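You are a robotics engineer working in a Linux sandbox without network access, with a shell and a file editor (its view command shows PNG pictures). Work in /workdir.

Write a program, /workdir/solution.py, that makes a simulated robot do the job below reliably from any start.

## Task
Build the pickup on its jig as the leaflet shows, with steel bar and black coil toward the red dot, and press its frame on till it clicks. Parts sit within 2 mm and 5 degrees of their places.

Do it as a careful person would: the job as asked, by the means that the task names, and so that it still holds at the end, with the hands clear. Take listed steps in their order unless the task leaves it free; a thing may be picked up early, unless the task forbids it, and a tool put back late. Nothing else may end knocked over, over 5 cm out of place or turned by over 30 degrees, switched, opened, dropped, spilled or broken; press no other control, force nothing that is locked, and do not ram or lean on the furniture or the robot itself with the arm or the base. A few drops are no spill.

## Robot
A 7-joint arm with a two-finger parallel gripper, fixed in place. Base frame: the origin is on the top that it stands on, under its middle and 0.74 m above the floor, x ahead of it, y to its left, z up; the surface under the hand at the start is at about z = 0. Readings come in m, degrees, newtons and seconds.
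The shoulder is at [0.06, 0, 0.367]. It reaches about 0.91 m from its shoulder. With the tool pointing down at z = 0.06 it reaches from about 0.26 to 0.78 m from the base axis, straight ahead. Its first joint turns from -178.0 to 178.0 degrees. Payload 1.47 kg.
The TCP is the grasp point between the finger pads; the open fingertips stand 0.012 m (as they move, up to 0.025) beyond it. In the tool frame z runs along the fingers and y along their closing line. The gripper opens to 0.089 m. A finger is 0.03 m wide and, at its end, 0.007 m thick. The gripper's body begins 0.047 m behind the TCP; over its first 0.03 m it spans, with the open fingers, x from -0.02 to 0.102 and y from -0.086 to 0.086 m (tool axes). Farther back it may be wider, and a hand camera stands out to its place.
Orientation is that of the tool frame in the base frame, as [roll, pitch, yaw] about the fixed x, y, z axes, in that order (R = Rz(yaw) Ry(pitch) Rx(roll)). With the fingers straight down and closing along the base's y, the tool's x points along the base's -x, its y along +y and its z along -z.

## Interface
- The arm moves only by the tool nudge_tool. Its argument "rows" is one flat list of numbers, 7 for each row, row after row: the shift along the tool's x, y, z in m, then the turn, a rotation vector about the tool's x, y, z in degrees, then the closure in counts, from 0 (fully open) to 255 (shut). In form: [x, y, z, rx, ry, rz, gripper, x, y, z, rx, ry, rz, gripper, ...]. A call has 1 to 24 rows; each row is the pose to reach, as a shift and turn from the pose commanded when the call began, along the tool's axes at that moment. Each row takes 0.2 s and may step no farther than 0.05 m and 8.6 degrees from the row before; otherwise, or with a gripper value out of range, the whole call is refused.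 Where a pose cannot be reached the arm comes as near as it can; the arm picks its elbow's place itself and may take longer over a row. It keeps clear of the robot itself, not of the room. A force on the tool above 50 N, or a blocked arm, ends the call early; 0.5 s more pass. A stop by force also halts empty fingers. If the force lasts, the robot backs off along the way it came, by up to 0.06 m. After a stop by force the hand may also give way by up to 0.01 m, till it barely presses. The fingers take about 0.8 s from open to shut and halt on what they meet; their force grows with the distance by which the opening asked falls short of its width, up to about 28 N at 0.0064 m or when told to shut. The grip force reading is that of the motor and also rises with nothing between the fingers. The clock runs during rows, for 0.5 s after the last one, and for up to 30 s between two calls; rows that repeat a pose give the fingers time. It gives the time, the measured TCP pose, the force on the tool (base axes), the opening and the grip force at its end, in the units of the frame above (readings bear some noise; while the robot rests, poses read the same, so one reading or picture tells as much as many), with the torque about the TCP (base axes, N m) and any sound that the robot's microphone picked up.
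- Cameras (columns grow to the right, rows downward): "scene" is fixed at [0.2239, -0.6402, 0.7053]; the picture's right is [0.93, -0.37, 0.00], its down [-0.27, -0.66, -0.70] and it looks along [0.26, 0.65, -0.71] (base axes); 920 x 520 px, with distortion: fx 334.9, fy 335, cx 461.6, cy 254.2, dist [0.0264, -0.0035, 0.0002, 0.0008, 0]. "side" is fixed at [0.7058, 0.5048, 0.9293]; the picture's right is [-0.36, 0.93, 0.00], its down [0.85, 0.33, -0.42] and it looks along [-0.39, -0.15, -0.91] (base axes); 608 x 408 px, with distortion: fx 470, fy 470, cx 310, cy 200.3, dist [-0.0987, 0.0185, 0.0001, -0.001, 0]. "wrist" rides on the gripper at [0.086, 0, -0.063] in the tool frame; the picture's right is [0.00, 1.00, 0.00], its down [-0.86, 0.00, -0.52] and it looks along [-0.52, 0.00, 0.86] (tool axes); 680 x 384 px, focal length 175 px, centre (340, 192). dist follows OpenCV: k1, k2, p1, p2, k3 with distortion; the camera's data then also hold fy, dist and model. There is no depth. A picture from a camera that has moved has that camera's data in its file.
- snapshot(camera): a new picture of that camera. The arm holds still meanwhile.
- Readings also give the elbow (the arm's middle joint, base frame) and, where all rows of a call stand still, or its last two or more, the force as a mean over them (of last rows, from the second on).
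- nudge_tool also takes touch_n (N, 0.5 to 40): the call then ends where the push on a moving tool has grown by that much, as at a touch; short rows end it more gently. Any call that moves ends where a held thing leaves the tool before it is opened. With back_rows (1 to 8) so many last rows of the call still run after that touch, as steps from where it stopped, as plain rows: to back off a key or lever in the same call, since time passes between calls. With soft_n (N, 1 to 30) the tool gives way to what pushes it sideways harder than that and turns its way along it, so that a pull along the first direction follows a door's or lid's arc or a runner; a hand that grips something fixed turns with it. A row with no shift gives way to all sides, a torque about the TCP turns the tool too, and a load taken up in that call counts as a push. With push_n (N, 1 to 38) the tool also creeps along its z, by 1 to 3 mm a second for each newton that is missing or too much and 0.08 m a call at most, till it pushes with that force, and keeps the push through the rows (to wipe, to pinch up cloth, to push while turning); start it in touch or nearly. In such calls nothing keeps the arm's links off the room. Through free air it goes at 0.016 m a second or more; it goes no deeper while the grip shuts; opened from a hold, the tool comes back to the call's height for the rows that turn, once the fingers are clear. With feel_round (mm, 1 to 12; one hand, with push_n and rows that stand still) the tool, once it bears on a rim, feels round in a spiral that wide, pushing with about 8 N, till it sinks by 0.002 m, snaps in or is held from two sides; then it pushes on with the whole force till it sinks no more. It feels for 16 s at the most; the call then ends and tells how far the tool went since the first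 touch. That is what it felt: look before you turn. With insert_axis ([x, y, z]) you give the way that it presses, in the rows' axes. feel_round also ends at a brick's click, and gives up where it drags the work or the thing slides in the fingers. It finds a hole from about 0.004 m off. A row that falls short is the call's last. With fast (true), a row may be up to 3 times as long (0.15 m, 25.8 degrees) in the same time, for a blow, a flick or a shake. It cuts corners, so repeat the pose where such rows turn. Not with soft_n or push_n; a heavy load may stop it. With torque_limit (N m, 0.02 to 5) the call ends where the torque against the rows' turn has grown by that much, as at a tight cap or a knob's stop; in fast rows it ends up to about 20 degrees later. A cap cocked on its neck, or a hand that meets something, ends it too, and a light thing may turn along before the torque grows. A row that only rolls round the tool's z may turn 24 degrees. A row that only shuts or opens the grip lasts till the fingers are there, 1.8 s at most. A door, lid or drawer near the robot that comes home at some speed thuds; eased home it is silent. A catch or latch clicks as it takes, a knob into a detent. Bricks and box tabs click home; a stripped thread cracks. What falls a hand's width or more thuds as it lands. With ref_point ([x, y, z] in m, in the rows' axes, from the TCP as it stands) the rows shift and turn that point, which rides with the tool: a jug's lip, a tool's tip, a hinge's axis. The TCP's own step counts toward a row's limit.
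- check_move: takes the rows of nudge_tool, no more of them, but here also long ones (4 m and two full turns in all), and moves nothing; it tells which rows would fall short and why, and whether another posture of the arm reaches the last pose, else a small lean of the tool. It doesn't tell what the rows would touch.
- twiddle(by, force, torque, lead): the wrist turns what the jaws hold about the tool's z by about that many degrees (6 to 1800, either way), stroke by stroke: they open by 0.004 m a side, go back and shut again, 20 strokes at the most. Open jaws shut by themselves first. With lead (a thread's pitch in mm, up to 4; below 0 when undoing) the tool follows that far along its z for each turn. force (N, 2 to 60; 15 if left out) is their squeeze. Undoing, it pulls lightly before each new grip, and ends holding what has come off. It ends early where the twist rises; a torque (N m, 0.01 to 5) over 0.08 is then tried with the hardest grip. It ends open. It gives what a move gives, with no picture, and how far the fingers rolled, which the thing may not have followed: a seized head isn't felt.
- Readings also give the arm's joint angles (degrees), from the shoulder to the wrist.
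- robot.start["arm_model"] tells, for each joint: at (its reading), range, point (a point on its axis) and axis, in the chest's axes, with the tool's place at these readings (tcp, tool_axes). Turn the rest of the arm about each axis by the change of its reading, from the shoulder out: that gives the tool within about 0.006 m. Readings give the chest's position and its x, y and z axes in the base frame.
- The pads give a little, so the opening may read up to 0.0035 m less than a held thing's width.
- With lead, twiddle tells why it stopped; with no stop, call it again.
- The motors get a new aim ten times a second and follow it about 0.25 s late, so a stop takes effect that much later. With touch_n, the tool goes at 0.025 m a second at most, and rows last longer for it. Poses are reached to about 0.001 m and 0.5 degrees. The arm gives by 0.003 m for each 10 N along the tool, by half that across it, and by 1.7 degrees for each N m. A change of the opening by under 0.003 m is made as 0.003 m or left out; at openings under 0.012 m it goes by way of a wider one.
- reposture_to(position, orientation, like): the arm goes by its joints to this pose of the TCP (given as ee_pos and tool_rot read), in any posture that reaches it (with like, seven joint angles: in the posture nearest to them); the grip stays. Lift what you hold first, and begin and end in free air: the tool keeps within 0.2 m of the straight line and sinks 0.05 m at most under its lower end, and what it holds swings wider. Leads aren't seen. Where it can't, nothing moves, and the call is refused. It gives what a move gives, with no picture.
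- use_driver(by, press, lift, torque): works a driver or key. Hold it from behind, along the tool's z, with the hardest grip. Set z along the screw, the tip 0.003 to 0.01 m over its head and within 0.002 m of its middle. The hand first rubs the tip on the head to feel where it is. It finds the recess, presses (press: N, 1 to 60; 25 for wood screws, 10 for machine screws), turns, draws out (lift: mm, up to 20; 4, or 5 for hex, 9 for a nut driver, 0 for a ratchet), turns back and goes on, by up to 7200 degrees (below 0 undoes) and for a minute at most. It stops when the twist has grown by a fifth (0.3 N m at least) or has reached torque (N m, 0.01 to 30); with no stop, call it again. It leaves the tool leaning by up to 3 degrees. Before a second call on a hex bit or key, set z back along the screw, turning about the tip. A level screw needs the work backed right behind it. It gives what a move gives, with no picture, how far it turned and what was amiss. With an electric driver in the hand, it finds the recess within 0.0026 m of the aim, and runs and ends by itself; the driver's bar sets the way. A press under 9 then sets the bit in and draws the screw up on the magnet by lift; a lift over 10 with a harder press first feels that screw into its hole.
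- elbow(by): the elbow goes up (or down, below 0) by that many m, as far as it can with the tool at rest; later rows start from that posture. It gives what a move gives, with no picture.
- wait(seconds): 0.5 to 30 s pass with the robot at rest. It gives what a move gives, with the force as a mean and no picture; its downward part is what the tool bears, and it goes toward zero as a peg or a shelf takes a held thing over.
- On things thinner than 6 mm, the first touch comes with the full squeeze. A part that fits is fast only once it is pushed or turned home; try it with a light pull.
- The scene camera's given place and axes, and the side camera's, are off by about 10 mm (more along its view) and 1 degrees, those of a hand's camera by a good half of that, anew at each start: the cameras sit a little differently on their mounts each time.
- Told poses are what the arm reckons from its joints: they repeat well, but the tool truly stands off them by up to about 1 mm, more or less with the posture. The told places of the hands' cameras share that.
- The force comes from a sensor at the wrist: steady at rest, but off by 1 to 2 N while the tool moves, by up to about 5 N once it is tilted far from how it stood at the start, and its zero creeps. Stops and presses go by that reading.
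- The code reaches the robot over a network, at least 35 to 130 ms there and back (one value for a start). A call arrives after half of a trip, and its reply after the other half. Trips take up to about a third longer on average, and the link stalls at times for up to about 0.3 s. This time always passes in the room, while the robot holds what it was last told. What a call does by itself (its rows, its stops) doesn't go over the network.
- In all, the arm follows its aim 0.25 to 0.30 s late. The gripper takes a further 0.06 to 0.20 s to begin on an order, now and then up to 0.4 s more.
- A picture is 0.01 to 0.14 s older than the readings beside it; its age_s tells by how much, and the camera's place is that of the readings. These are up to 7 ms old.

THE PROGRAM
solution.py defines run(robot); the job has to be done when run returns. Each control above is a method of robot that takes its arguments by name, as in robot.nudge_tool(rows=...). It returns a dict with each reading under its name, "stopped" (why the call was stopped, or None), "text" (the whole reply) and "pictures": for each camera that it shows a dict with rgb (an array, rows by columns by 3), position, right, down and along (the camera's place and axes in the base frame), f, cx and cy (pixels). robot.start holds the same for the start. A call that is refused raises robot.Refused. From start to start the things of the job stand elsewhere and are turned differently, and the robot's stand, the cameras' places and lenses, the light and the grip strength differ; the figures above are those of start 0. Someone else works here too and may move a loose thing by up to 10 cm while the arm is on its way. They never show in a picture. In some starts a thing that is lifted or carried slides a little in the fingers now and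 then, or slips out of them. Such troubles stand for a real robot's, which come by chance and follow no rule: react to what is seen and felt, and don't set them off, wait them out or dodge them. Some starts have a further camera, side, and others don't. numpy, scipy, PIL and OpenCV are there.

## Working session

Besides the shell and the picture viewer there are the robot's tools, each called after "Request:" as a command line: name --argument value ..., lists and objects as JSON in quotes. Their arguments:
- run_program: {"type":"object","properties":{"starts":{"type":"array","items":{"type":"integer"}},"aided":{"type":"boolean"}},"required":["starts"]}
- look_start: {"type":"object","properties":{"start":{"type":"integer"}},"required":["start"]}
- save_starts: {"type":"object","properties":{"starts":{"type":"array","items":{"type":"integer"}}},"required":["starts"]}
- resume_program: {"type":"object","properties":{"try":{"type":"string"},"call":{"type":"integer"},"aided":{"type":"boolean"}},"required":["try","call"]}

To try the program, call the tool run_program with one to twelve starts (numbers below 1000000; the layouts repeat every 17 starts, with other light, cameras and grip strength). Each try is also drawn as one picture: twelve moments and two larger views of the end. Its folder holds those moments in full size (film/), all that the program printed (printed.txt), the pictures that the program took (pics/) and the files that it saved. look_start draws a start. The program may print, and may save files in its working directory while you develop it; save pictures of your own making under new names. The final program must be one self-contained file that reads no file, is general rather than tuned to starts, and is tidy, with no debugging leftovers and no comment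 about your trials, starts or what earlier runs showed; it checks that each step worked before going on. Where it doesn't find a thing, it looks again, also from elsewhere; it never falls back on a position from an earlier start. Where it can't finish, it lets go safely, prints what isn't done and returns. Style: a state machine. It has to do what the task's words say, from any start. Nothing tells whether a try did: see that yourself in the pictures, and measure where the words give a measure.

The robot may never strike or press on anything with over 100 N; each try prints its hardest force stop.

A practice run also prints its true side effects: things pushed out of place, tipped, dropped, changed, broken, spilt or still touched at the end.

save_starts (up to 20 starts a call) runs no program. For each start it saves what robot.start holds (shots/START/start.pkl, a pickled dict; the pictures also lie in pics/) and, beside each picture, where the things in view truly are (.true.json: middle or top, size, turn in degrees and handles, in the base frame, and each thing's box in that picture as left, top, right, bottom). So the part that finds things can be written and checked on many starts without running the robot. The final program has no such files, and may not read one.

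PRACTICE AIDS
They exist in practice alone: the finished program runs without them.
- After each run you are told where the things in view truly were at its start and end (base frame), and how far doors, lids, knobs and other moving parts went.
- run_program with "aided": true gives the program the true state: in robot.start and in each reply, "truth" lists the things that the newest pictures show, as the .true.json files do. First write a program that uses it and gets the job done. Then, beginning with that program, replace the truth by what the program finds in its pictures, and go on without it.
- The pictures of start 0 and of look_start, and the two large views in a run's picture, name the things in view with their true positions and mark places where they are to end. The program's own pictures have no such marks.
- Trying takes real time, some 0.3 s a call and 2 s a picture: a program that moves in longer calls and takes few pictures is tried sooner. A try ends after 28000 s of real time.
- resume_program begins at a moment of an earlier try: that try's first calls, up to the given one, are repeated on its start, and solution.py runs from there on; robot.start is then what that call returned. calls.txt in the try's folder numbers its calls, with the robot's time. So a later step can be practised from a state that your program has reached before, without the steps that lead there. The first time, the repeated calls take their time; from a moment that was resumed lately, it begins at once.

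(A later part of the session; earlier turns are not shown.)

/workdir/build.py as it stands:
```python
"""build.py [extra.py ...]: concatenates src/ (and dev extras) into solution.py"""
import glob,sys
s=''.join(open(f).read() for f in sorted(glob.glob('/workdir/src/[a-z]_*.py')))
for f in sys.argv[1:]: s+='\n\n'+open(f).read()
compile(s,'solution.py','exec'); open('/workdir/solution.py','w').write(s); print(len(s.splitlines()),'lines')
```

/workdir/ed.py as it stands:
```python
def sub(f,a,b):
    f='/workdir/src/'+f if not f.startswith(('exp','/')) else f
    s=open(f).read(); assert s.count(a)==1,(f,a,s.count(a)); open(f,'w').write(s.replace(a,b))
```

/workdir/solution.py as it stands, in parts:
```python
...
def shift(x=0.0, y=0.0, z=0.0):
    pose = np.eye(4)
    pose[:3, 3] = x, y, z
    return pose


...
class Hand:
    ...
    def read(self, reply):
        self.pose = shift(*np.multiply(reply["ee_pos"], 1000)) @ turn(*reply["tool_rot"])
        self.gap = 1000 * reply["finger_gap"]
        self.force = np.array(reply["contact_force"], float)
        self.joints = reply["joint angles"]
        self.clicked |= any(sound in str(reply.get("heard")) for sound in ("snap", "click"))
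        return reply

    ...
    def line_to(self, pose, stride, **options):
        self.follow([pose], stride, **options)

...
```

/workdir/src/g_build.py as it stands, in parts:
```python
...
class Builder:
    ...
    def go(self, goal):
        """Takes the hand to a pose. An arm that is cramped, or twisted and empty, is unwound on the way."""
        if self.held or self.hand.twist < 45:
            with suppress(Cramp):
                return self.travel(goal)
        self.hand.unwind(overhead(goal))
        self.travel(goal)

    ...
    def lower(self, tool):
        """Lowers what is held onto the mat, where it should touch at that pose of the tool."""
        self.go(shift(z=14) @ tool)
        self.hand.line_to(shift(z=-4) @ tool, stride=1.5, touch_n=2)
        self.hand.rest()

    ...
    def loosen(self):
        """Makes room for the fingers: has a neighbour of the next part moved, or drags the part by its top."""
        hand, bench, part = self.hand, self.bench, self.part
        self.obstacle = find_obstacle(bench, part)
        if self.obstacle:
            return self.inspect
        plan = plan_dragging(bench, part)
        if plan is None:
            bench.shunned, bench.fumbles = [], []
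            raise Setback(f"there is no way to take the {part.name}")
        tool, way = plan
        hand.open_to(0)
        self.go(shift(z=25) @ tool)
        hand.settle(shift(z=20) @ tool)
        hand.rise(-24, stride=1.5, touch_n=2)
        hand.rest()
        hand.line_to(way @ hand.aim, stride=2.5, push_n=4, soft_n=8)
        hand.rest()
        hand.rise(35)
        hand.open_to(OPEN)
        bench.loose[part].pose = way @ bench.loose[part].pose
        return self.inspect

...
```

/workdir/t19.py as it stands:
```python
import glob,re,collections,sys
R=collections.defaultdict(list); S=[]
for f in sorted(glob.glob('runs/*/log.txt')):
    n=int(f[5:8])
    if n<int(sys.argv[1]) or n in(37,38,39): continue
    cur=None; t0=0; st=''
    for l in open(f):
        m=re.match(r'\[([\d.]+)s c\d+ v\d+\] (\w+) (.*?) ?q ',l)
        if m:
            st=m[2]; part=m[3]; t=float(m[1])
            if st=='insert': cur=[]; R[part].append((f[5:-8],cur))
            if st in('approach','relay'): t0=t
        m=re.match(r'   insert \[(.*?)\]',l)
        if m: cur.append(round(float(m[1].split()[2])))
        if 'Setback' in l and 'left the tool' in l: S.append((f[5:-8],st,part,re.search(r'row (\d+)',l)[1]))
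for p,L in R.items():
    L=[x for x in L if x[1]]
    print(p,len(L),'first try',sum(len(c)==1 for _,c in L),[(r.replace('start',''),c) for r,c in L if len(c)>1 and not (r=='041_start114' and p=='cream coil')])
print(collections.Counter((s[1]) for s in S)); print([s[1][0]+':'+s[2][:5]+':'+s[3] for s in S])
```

```bash
cd /workdir && export OMP_NUM_THREADS=1; python3 - <<'E'
from ed import sub
sub('g_build.py','''        self.go(shift(z=14) @ tool)
        self.hand.line_to(shift(z=-4) @ tool, stride=1.5, touch_n=2)
''','''        self.go(shift(z=25) @ tool)
        self.hand.line_to(shift(z=-4) @ tool, stride=1.5, touch_n=2)
''')
E
python3 build.py exp/log.py; awk 'length>120{print FILENAME": "FNR}' src/*.py; mkdir -p bak/c9b; cp src/*.py bak/c9b/; python3 -c "
import ast;ast.parse(open('solution.py').read())"; python3 -m pyflakes solution.py 2>&1 | head
```

```text
2007 lines
python3.13: No module named pyflakes
```

Request:
run_program --starts '[119,120,121,122,123,124,125,126,127,128,129,130]'

```text
start 119: the program ran to its end; ended at 850 s after 648 calls; force stops 0; side effects: none; picture: runs/042_start119/film.png
truly, at the start (base frame, m): brass baseplate middle [0.409, 0.29, 0.014], turned 100.0 degrees; bar magnet middle [0.497, 0.4, 0.003], turned -156.0 degrees; steel keeper bar middle [0.144, 0.376, 0.009], turned -47.0 degrees; maple spacer middle [0.218, 0.592, 0.003], turned 49.0 degrees; black coil middle [0.356, 0.641, 0.021], turned -63.0 degrees; cream coil middle [0.151, 0.489, 0.006], turned -72.0 degrees; walnut face plate middle [0.504, 0.514, 0.018], turned 45.0 degrees; nickel pickup frame middle [0.233, 0.324, 0.028], turned 45.0 degrees; copper wire spool middle [-0.187, 0.356, 0.22], turned 45.0 degrees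; copper wire spool middle [-0.157, 0.369, 0.052], turned 45.0 degrees; copper wire spool middle [-0.261, 0.282, 0.052], turned 45.0 degrees; leaflet middle [0.118, 0.67, 0.133], turned 46.0 degrees; copper wire spool middle [-0.305, 0.221, 0.052], turned 45.0 degrees
truly, at the end (base frame, m): brass baseplate middle [0.32, 0.458, 0.039], turned 45.0 degrees; bar magnet middle [0.321, 0.459, 0.039], turned -135.0 degrees; steel keeper bar middle [0.327, 0.452, 0.039], turned -135.0 degrees; maple spacer middle [0.314, 0.465, 0.038], turned -135.0 degrees; black coil middle [0.327, 0.452, 0.049], turned 45.0 degrees; cream coil middle [0.314, 0.465, 0.047], turned 45.0 degrees; walnut face plate middle [0.321, 0.459, 0.054], turned 44.0 degrees; nickel pickup frame middle [0.32, 0.458, 0.046], turned 45.0 degrees; leaflet middle [0.118, 0.67, 0.133], turned 46.0 degrees
426.0s Setback in 'relay': stopped in row 19: the held thing left the tool; the commanded pose is now the measured one
848.3s The pickup is built and its frame has clicked.
views 97 real 723 cpu 42

start 120: the program ran to its end; ended at 953 s after 745 calls; force stops 0; side effects: none; picture: runs/042_start120/film.png
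truly, at the start (base frame, m): brass baseplate middle [0.262, -0.056, 0.014], turned -145.0 degrees; bar magnet middle [0.254, 0.126, 0.003], turned -100.0 degrees; steel keeper bar middle [0.31, 0.163, 0.003], turned -179.0 degrees; maple spacer middle [0.549, 0.181, 0.018], turned 130.0 degrees; black coil middle [0.59, 0.026, 0.007], turned 109.0 degrees; cream coil middle [0.366, -0.003, 0.006], turned 110.0 degrees; walnut face plate middle [0.52, 0.007, 0.018], turned 0.0 degrees; nickel pickup frame middle [0.191, 0.175, 0.028], turned -55.0 degrees
truly, at the end (base frame, m): brass baseplate middle [0.35, 0.098, 0.039], turned -180.0 degrees; bar magnet middle [0.351, 0.097, 0.039], turned 0.0 degrees; steel keeper bar middle [0.351, 0.088, 0.039], turned 0.0 degrees; maple spacer middle [0.351, 0.107, 0.038], turned -180.0 degrees; black coil middle [0.351, 0.088, 0.049], turned 0.0 degrees; cream coil middle [0.351, 0.107, 0.047], turned 0.0 degrees; walnut face plate middle [0.351, 0.098, 0.054], turned 0.0 degrees; nickel pickup frame middle [0.35, 0.098, 0.046], turned 0.0 degrees; leaflet middle [0.3, 0.367, 0.133], turned -7.0 degrees; copper wire spool middle [-0.05, 0.372, 0.052], turned 0.0 degrees
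951.5s The pickup is built and its frame has clicked.
views 98 real 771 cpu 37

start 121: the program ran to its end; ended at 955 s after 762 calls; force stops 0; side effects: none; picture: runs/042_start121/film.png
truly, at the start (base frame, m): brass baseplate middle [0.495, -0.053, 0.014], turned -2.0 degrees; bar magnet middle [0.585, -0.055, 0.003], turned -11.0 degrees; steel keeper bar middle [0.414, 0.022, 0.003], turned -130.0 degrees; maple spacer middle [0.718, 0.074, 0.003], turned -86.0 degrees; black coil middle [0.58, 0.151, 0.018], turned 104.0 degrees; cream coil middle [0.324, 0.263, 0.006], turned 2.0 degrees; walnut face plate middle [0.62, 0.007, 0.018], turned 0.0 degrees; nickel pickup frame middle [0.316, 0.147, 0.025], turned 119.0 degrees
truly, at the end (base frame, m): brass baseplate middle [0.45, 0.098, 0.039], turned 0.0 degrees; bar magnet middle [0.451, 0.098, 0.039], turned 1.0 degrees; steel keeper bar middle [0.451, 0.088, 0.039], turned 0.0 degrees; maple spacer middle [0.451, 0.107, 0.038], turned 0.0 degrees; black coil middle [0.451, 0.089, 0.049], turned 0.0 degrees; cream coil middle [0.451, 0.107, 0.047], turned 0.0 degrees; walnut face plate middle [0.45, 0.098, 0.054], turned 0.0 degrees; nickel pickup frame middle [0.45, 0.098, 0.046], turned 0.0 degrees; leaflet middle [0.496, 0.397, 0.133], turned -2.0 degrees
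953.2s The pickup is built and its frame has clicked.
views 94 real 843 cpu 35

start 122: the program ran to its end; ended at 976 s after 733 calls; force stops 0; side effects: none; picture: runs/042_start122/film.png
truly, at the start (base frame, m): brass baseplate middle [0.466, -0.089, 0.014], turned 49.0 degrees; bar magnet middle [0.538, -0.009, 0.003], turned 174.0 degrees; steel keeper bar middle [0.433, 0.223, 0.003], turned 154.0 degrees; maple spacer middle [0.675, -0.044, 0.003], turned -89.0 degrees; black coil middle [0.698, 0.05, 0.007], turned 139.0 degrees; cream coil middle [0.585, 0.243, 0.006], turned -19.0 degrees; walnut face plate middle [0.62, 0.007, 0.018], turned 0.0 degrees; nickel pickup frame middle [0.323, -0.078, 0.012], turned -122.0 degrees
truly, at the end (base frame, m): brass baseplate middle [0.45, 0.098, 0.039], turned 0.0 degrees; bar magnet middle [0.451, 0.098, 0.039], turned -180.0 degrees; steel keeper bar middle [0.451, 0.088, 0.039], turned 180.0 degrees; maple spacer middle [0.451, 0.107, 0.038], turned 0.0 degrees; black coil middle [0.451, 0.088, 0.049], turned 0.0 degrees; cream coil middle [0.451, 0.107, 0.047], turned 0.0 degrees; walnut face plate middle [0.451, 0.098, 0.054], turned 0.0 degrees; nickel pickup frame middle [0.45, 0.098, 0.046], turned 180.0 degrees; leaflet middle [0.431, 0.4, 0.133], turned -2.0 degrees
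289.1s Setback in 'approach': stopped in row 4: the held thing left the tool; the commanded pose is now the measured one
974.0s The pickup is built and its frame has clicked.
views 101 real 796 cpu 42

start 123: the program ran to its end; ended at 1242 s after 960 calls; force stops 0; side effects: none; picture: runs/042_start123/film.png
truly, at the start (base frame, m): brass baseplate middle [0.432, 0.214, 0.014], turned 159.0 degrees; bar magnet middle [0.333, 0.176, 0.003], turned 164.0 degrees; steel keeper bar middle [0.236, 0.084, 0.01], turned 82.0 degrees; maple spacer middle [0.659, 0.087, 0.003], turned 64.0 degrees; black coil middle [0.334, -0.047, 0.007], turned 114.0 degrees; cream coil middle [0.241, 0.003, 0.018], turned -58.0 degrees; walnut face plate middle [0.57, 0.007, 0.018], turned 0.0 degrees; nickel pickup frame middle [0.462, -0.037, 0.012], turned 109.0 degrees
truly, at the end (base frame, m): brass baseplate middle [0.4, 0.097, 0.039], turned -180.0 degrees; bar magnet middle [0.401, 0.097, 0.039], turned 179.0 degrees; steel keeper bar middle [0.401, 0.088, 0.039], turned 0.0 degrees; maple spacer middle [0.401, 0.107, 0.038], turned 180.0 degrees; black coil middle [0.401, 0.088, 0.049], turned 0.0 degrees; cream coil middle [0.4, 0.107, 0.047], turned 0.0 degrees; walnut face plate middle [0.401, 0.098, 0.054], turned 0.0 degrees; nickel pickup frame middle [0.4, 0.097, 0.046], turned -180.0 degrees; leaflet middle [0.386, 0.384, 0.133], turned -4.0 degrees
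181.9s Setback in 'take': the fingers aren't holding the magnet
675.9s Setback in 'take': the arm is cramped
781.4s Setback in 'take': the fingers aren't holding the cream coil
1241.1s The pickup is built and its frame has clicked.
views 141 real 1020 cpu 67

start 124: the program ran to its end; ended at 907 s after 704 calls; force stops 0; side effects: none; picture: runs/042_start124/film.png
truly, at the start (base frame, m): brass baseplate middle [0.229, -0.092, 0.02], turned 112.0 degrees; bar magnet middle [0.299, -0.008, 0.015], turned -50.0 degrees; steel keeper bar middle [0.437, -0.226, 0.009], turned 13.0 degrees; maple spacer middle [0.574, -0.133, 0.003], turned 151.0 degrees; black coil middle [0.267, -0.244, 0.007], turned -80.0 degrees; cream coil middle [0.183, -0.213, 0.006], turned 117.0 degrees; walnut face plate middle [0.408, -0.327, 0.018], turned -45.0 degrees; nickel pickup frame middle [0.4, -0.006, 0.012], turned -23.0 degrees; leaflet middle [0.602, 0.049, 0.133], turned -46.0 degrees
truly, at the end (base frame, m): brass baseplate middle [0.352, -0.144, 0.039], turned -45.0 degrees; bar magnet middle [0.352, -0.144, 0.039], turned 135.0 degrees; steel keeper bar middle [0.346, -0.151, 0.039], turned 135.0 degrees; maple spacer middle [0.359, -0.137, 0.038], turned -45.0 degrees; black coil middle [0.345, -0.15, 0.049], turned -45.0 degrees; cream coil middle [0.359, -0.137, 0.047], turned -46.0 degrees; walnut face plate middle [0.352, -0.144, 0.054], turned -46.0 degrees; nickel pickup frame middle [0.352, -0.144, 0.046], turned -46.0 degrees; leaflet middle [0.602, 0.049, 0.133], turned -46.0 degrees
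905.9s The pickup is built and its frame has clicked.
views 91 real 753 cpu 34

start 125: the program ran to its end; ended at 984 s after 753 calls; force stops 0; side effects: none; picture: runs/042_start125/film.png
truly, at the start (base frame, m): brass baseplate middle [0.273, 0.105, 0.02], turned -170.0 degrees; bar magnet middle [0.531, 0.163, 0.014], turned 17.0 degrees; steel keeper bar middle [0.545, 0.237, 0.019], turned 74.0 degrees; maple spacer middle [0.463, 0.278, 0.003], turned -118.0 degrees; black coil middle [0.658, 0.231, 0.007], turned 161.0 degrees; cream coil middle [0.382, 0.289, 0.006], turned 72.0 degrees; walnut face plate middle [0.57, 0.107, 0.018], turned 0.0 degrees; nickel pickup frame middle [0.462, 0.044, 0.012], turned 95.0 degrees; leaflet middle [0.457, 0.455, 0.133], turned 4.0 degrees
truly, at the end (base frame, m): brass baseplate middle [0.4, 0.198, 0.039], turned -180.0 degrees; bar magnet middle [0.401, 0.198, 0.039], turned 0.0 degrees; steel keeper bar middle [0.401, 0.188, 0.039], turned 180.0 degrees; maple spacer middle [0.401, 0.207, 0.038], turned -180.0 degrees; black coil middle [0.401, 0.188, 0.049], turned 0.0 degrees; cream coil middle [0.401, 0.207, 0.047], turned 0.0 degrees; walnut face plate middle [0.401, 0.197, 0.054], turned 0.0 degrees; nickel pickup frame middle [0.4, 0.198, 0.046], turned 0.0 degrees; leaflet middle [0.457, 0.455, 0.133], turned 4.0 degrees
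982.3s The pickup is built and its frame has clicked.
views 99 real 861 cpu 38

start 126: the program ran to its end; ended at 1027 s after 777 calls; force stops 0; side effects: none; picture: runs/042_start126/film.png
truly, at the start (base frame, m): brass baseplate middle [0.362, -0.114, 0.014], turned -172.0 degrees; bar magnet middle [0.607, 0.008, 0.003], turned 89.0 degrees; steel keeper bar middle [0.511, 0.236, 0.003], turned 10.0 degrees; maple spacer middle [0.747, 0.154, 0.003], turned 127.0 degrees; black coil middle [0.609, 0.199, 0.01], turned 92.0 degrees; cream coil middle [0.402, 0.192, 0.009], turned 172.0 degrees; walnut face plate middle [0.67, 0.007, 0.018], turned 0.0 degrees; nickel pickup frame middle [0.5, -0.082, 0.012], turned 155.0 degrees; leaflet middle [0.468, 0.39, 0.133], turned 2.0 degrees
truly, at the end (base frame, m): brass baseplate middle [0.5, 0.097, 0.039], turned 179.0 degrees; bar magnet middle [0.501, 0.097, 0.039], turned 179.0 degrees; steel keeper bar middle [0.501, 0.088, 0.039], turned 179.0 degrees; maple spacer middle [0.5, 0.106, 0.038], turned -1.0 degrees; black coil middle [0.501, 0.088, 0.049], turned -1.0 degrees; cream coil middle [0.5, 0.107, 0.047], turned -1.0 degrees; walnut face plate middle [0.5, 0.098, 0.054], turned -1.0 degrees; nickel pickup frame middle [0.5, 0.097, 0.046], turned 179.0 degrees; leaflet middle [0.468, 0.39, 0.133], turned 2.0 degrees
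665.8s Setback in 'relay': stopped in row 5: the held thing left the tool; the commanded pose is now the measured one
1024.9s The pickup is built and its frame has clicked.
views 109 real 818 cpu 45

start 127: the program ran to its end; ended at 1115 s after 798 calls; force stops 0; side effects: none; picture: runs/042_start127/film.png
truly, at the start (base frame, m): brass baseplate middle [0.324, -0.07, 0.014], turned 53.0 degrees; bar magnet middle [0.342, 0.066, 0.003], turned -167.0 degrees; steel keeper bar middle [0.393, 0.24, 0.003], turned 12.0 degrees; maple spacer middle [0.487, 0.163, 0.017], turned 165.0 degrees; black coil middle [0.601, 0.01, 0.007], turned 144.0 degrees; cream coil middle [0.264, 0.269, 0.006], turned 10.0 degrees; walnut face plate middle [0.52, 0.057, 0.018], turned 0.0 degrees; nickel pickup frame middle [0.446, 0.021, 0.012], turned -77.0 degrees; leaflet middle [0.356, 0.434, 0.133], turned 3.0 degrees
truly, at the end (base frame, m): brass baseplate middle [0.35, 0.147, 0.039], turned 0.0 degrees; bar magnet middle [0.351, 0.147, 0.039], turned 180.0 degrees; maple spacer middle [0.351, 0.157, 0.038], turned 0.0 degrees; black coil middle [0.351, 0.138, 0.049], turned 0.0 degrees; walnut face plate middle [0.351, 0.148, 0.054], turned 0.0 degrees; nickel pickup frame middle [0.35, 0.147, 0.046], turned 0.0 degrees; leaflet middle [0.356, 0.434, 0.133], turned 3.0 degrees
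524.2s Setback in 'relay': the fingers aren't holding the cream coil
1112.9s The pickup is built and its frame has clicked.
views 106 real 887 cpu 43

start 128: the program ran to its end; ended at 846 s after 626 calls; force stops 0; side effects: none; picture: runs/042_start128/film.png
truly, at the start (base frame, m): brass baseplate middle [0.262, 0.071, 0.017], turned 167.0 degrees; bar magnet middle [0.362, -0.041, 0.003], turned 159.0 degrees; steel keeper bar middle [0.261, 0.189, 0.003], turned -120.0 degrees; maple spacer middle [0.429, 0.249, 0.003], turned -110.0 degrees; black coil middle [0.344, 0.262, 0.007], turned 61.0 degrees; cream coil middle [0.346, 0.062, 0.006], turned 106.0 degrees; walnut face plate middle [0.52, 0.057, 0.018], turned 0.0 degrees; nickel pickup frame middle [0.46, -0.008, 0.012], turned -24.0 degrees; leaflet middle [0.367, 0.437, 0.133], turned 6.0 degrees
truly, at the end (base frame, m): brass baseplate middle [0.35, 0.147, 0.039], turned 180.0 degrees; bar magnet middle [0.351, 0.147, 0.039], turned -180.0 degrees; steel keeper bar middle [0.351, 0.138, 0.039], turned -180.0 degrees; maple spacer middle [0.351, 0.157, 0.038], turned 0.0 degrees; black coil middle [0.351, 0.138, 0.049], turned 0.0 degrees; cream coil middle [0.351, 0.157, 0.047], turned 0.0 degrees; walnut face plate middle [0.351, 0.148, 0.054], turned 0.0 degrees; nickel pickup frame middle [0.35, 0.147, 0.046], turned 0.0 degrees; leaflet middle [0.367, 0.437, 0.133], turned 6.0 degrees; copper wire spool middle [-0.05, 0.422, 0.052], turned 0.0 degrees
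844.2s The pickup is built and its frame has clicked.
views 87 real 698 cpu 32

start 129: the program ran to its end; ended at 955 s after 735 calls; force stops 0; side effects: none; picture: runs/042_start129/film.png
truly, at the start (base frame, m): brass baseplate middle [0.254, 0.359, 0.018], turned 119.0 degrees; bar magnet middle [0.582, 0.526, 0.006], turned -17.0 degrees; steel keeper bar middle [0.352, 0.392, 0.003], turned -114.0 degrees; maple spacer middle [0.322, 0.602, 0.003], turned 147.0 degrees; black coil middle [0.27, 0.571, 0.007], turned -106.0 degrees; cream coil middle [0.243, 0.484, 0.006], turned -101.0 degrees; walnut face plate middle [0.504, 0.514, 0.018], turned 45.0 degrees; nickel pickup frame middle [0.407, 0.29, 0.012], turned 84.0 degrees
truly, at the end (base frame, m): brass baseplate middle [0.32, 0.458, 0.039], turned 45.0 degrees; bar magnet middle [0.321, 0.458, 0.039], turned -135.0 degrees; steel keeper bar middle [0.328, 0.451, 0.039], turned -135.0 degrees; maple spacer middle [0.314, 0.465, 0.038], turned -135.0 degrees; black coil middle [0.327, 0.452, 0.049], turned 46.0 degrees; cream coil middle [0.314, 0.465, 0.047], turned 46.0 degrees; walnut face plate middle [0.32, 0.458, 0.054], turned 46.0 degrees; nickel pickup frame middle [0.32, 0.458, 0.046], turned 45.0 degrees; leaflet middle [0.113, 0.649, 0.133], turned 53.0 degrees
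953.3s The pickup is built and its frame has clicked.
views 97 real 802 cpu 37

start 130: the program ran to its end; ended at 820 s after 634 calls; force stops 0; side effects: none; picture: runs/042_start130/film.png
truly, at the start (base frame, m): brass baseplate middle [0.408, -0.11, 0.014], turned 163.0 degrees; bar magnet middle [0.585, -0.106, 0.003], turned 130.0 degrees; steel keeper bar middle [0.32, 0.21, 0.003], turned 161.0 degrees; maple spacer middle [0.705, -0.085, 0.003], turned -138.0 degrees; black coil middle [0.47, 0.137, 0.007], turned 83.0 degrees; cream coil middle [0.272, -0.137, 0.006], turned 63.0 degrees; walnut face plate middle [0.62, -0.043, 0.018], turned 0.0 degrees; nickel pickup frame middle [0.383, 0.129, 0.012], turned -167.0 degrees
truly, at the end (base frame, m): brass baseplate middle [0.45, 0.047, 0.039], turned 180.0 degrees; bar magnet middle [0.451, 0.047, 0.039], turned 180.0 degrees; steel keeper bar middle [0.451, 0.038, 0.039], turned 180.0 degrees; maple spacer middle [0.451, 0.056, 0.038], turned 0.0 degrees; black coil middle [0.45, 0.038, 0.049], turned 0.0 degrees; cream coil middle [0.451, 0.056, 0.047], turned 0.0 degrees; walnut face plate middle [0.45, 0.048, 0.054], turned 0.0 degrees; nickel pickup frame middle [0.45, 0.047, 0.046], turned 180.0 degrees; leaflet middle [0.484, 0.355, 0.133], turned 2.0 degrees
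818.4s The pickup is built and its frame has clicked.
views 85 real 684 cpu 32
```

```bash
cd /workdir && ls && ls runs | tail -15 && tail -30 runs/042_start127/log.txt && cat runs/042_start127/printed.txt | tail
```

```text
ba.py
bak
benches.pkl
build.py
cal.pkl
cal4.pkl
collect.py
crop.py
dev.py
ed.py
ev1.py
ev2.py
ev3.py
ev4.py
ev5.py
ev6.py
ev7.pkl
ev7.py
ev8.py
ev8.txt
ev9.pkl
ev9.py
ev9_old.pkl
exp
fitjig.py
fitparts.py
gal.py
geo.py
gt.pkl
jigfit.pkl
jigfit2.pkl
lib0.py
mont.py
partfit.pkl
pics
rectleaf.py
runs
shots
solution.py
src
start0
t1.py
t10.py
t11.py
t12.py
t13.py
t14.py
t15.py
t16.py
t17.py
t18.py
t19.py
t2.py
t20.py
t21.py
t22.py
t23.py
t3.py
t4.py
t5.py
t6.py
t7.py
t8.py
t9.py
tab.py
v
041_start116
041_start117
041_start118
042_start119
042_start120
042_start121
042_start122
042_start123
042_start124
042_start125
042_start126
042_start127
042_start128
042_start129
042_start130
   stop stopped in row 19: the force on the tool changed by as much  [349.8 148.1  71.5] [-0.3 -0.2 -0.2]
   insert [-0.8 -0.1  1.8] [-0.3 -0.2 -0.2] 42.0
     bear 47.0 42.0 [-0.4 -0.4  1.6]
     bear 46.9 42.0 [-1.3 -0.7  5.7]
     bear 46.8 42.0 [-0.8 -2.  10.5]
     bear 46.7 42.0 [-3.  -1.  13.8]
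     bear 46.7 42.0 [-1.8 -1.5 15.5]
     bear 46.6 42.0 [-3.3 -2.5 21. ]
     bear 46.5 42.0 [-3.5 -2.  23.3]
     bear 46.3 42.0 [-3.6 -1.  24.9]
     bear 44.8 42.0 [-2.1 -2.3 27.4]
     bear 43.9 42.0 [-2.1 -2.1 27.3]
     bear 43.2 42.0 [-1.7 -1.1 27.6]
     bear 41.0 42.0 [-1.4 -1.1 27.2]
[1076.7s c769 v104] check frame q [ 26   5   1 159  -2  15  30]
   presence frame 1.32
   seated? frame True [ 0.   0.1  1.   0.3  0.3 -0.1]
[1082.0s c775 v106] press  q [ 31   1   5 166  -1  13  56]
   stop stopped in row 10: the force on the tool changed by as much  [351.  147.6  83.4] [-0.9 -0.2  0.6]
     bear 58.6 35.9 [-1.4 -0.3  2.7]
     bear 58.4 36.3 [-3.  -1.2  8.2]
     bear 58.3 36.3 [-2.9 -0.8 10.2]
     bear 58.4 36.7 [-2.7 -1.9 12.6]
     bear 57.8 38.4 [-2.3 -1.8 14.7]
     bear 57.5 38.9 [-1.5 -2.2 18.4]
   heard snap
     bear 56.8 31.9 [-3.  -2.1 22. ]
   stop stopped in row 4: the held thing left the tool; the commande [351.4 147.7  82.5] [0.  0.  0.3]
[1112.9s c797 v106] finish  q [ 24   1   3 159   1  20   6]
!! The pickup is built and its frame has clicked.
524.2s Setback in 'relay': the fingers aren't holding the cream coil
1112.9s The pickup is built and its frame has clicked.
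views 106 real 887 cpu 43
```

```bash
cd /workdir; ls runs/042_start127
```

```text
calls.txt
film
film.png
log.txt
pics
printed.txt
rec.pkl
solution.py
```

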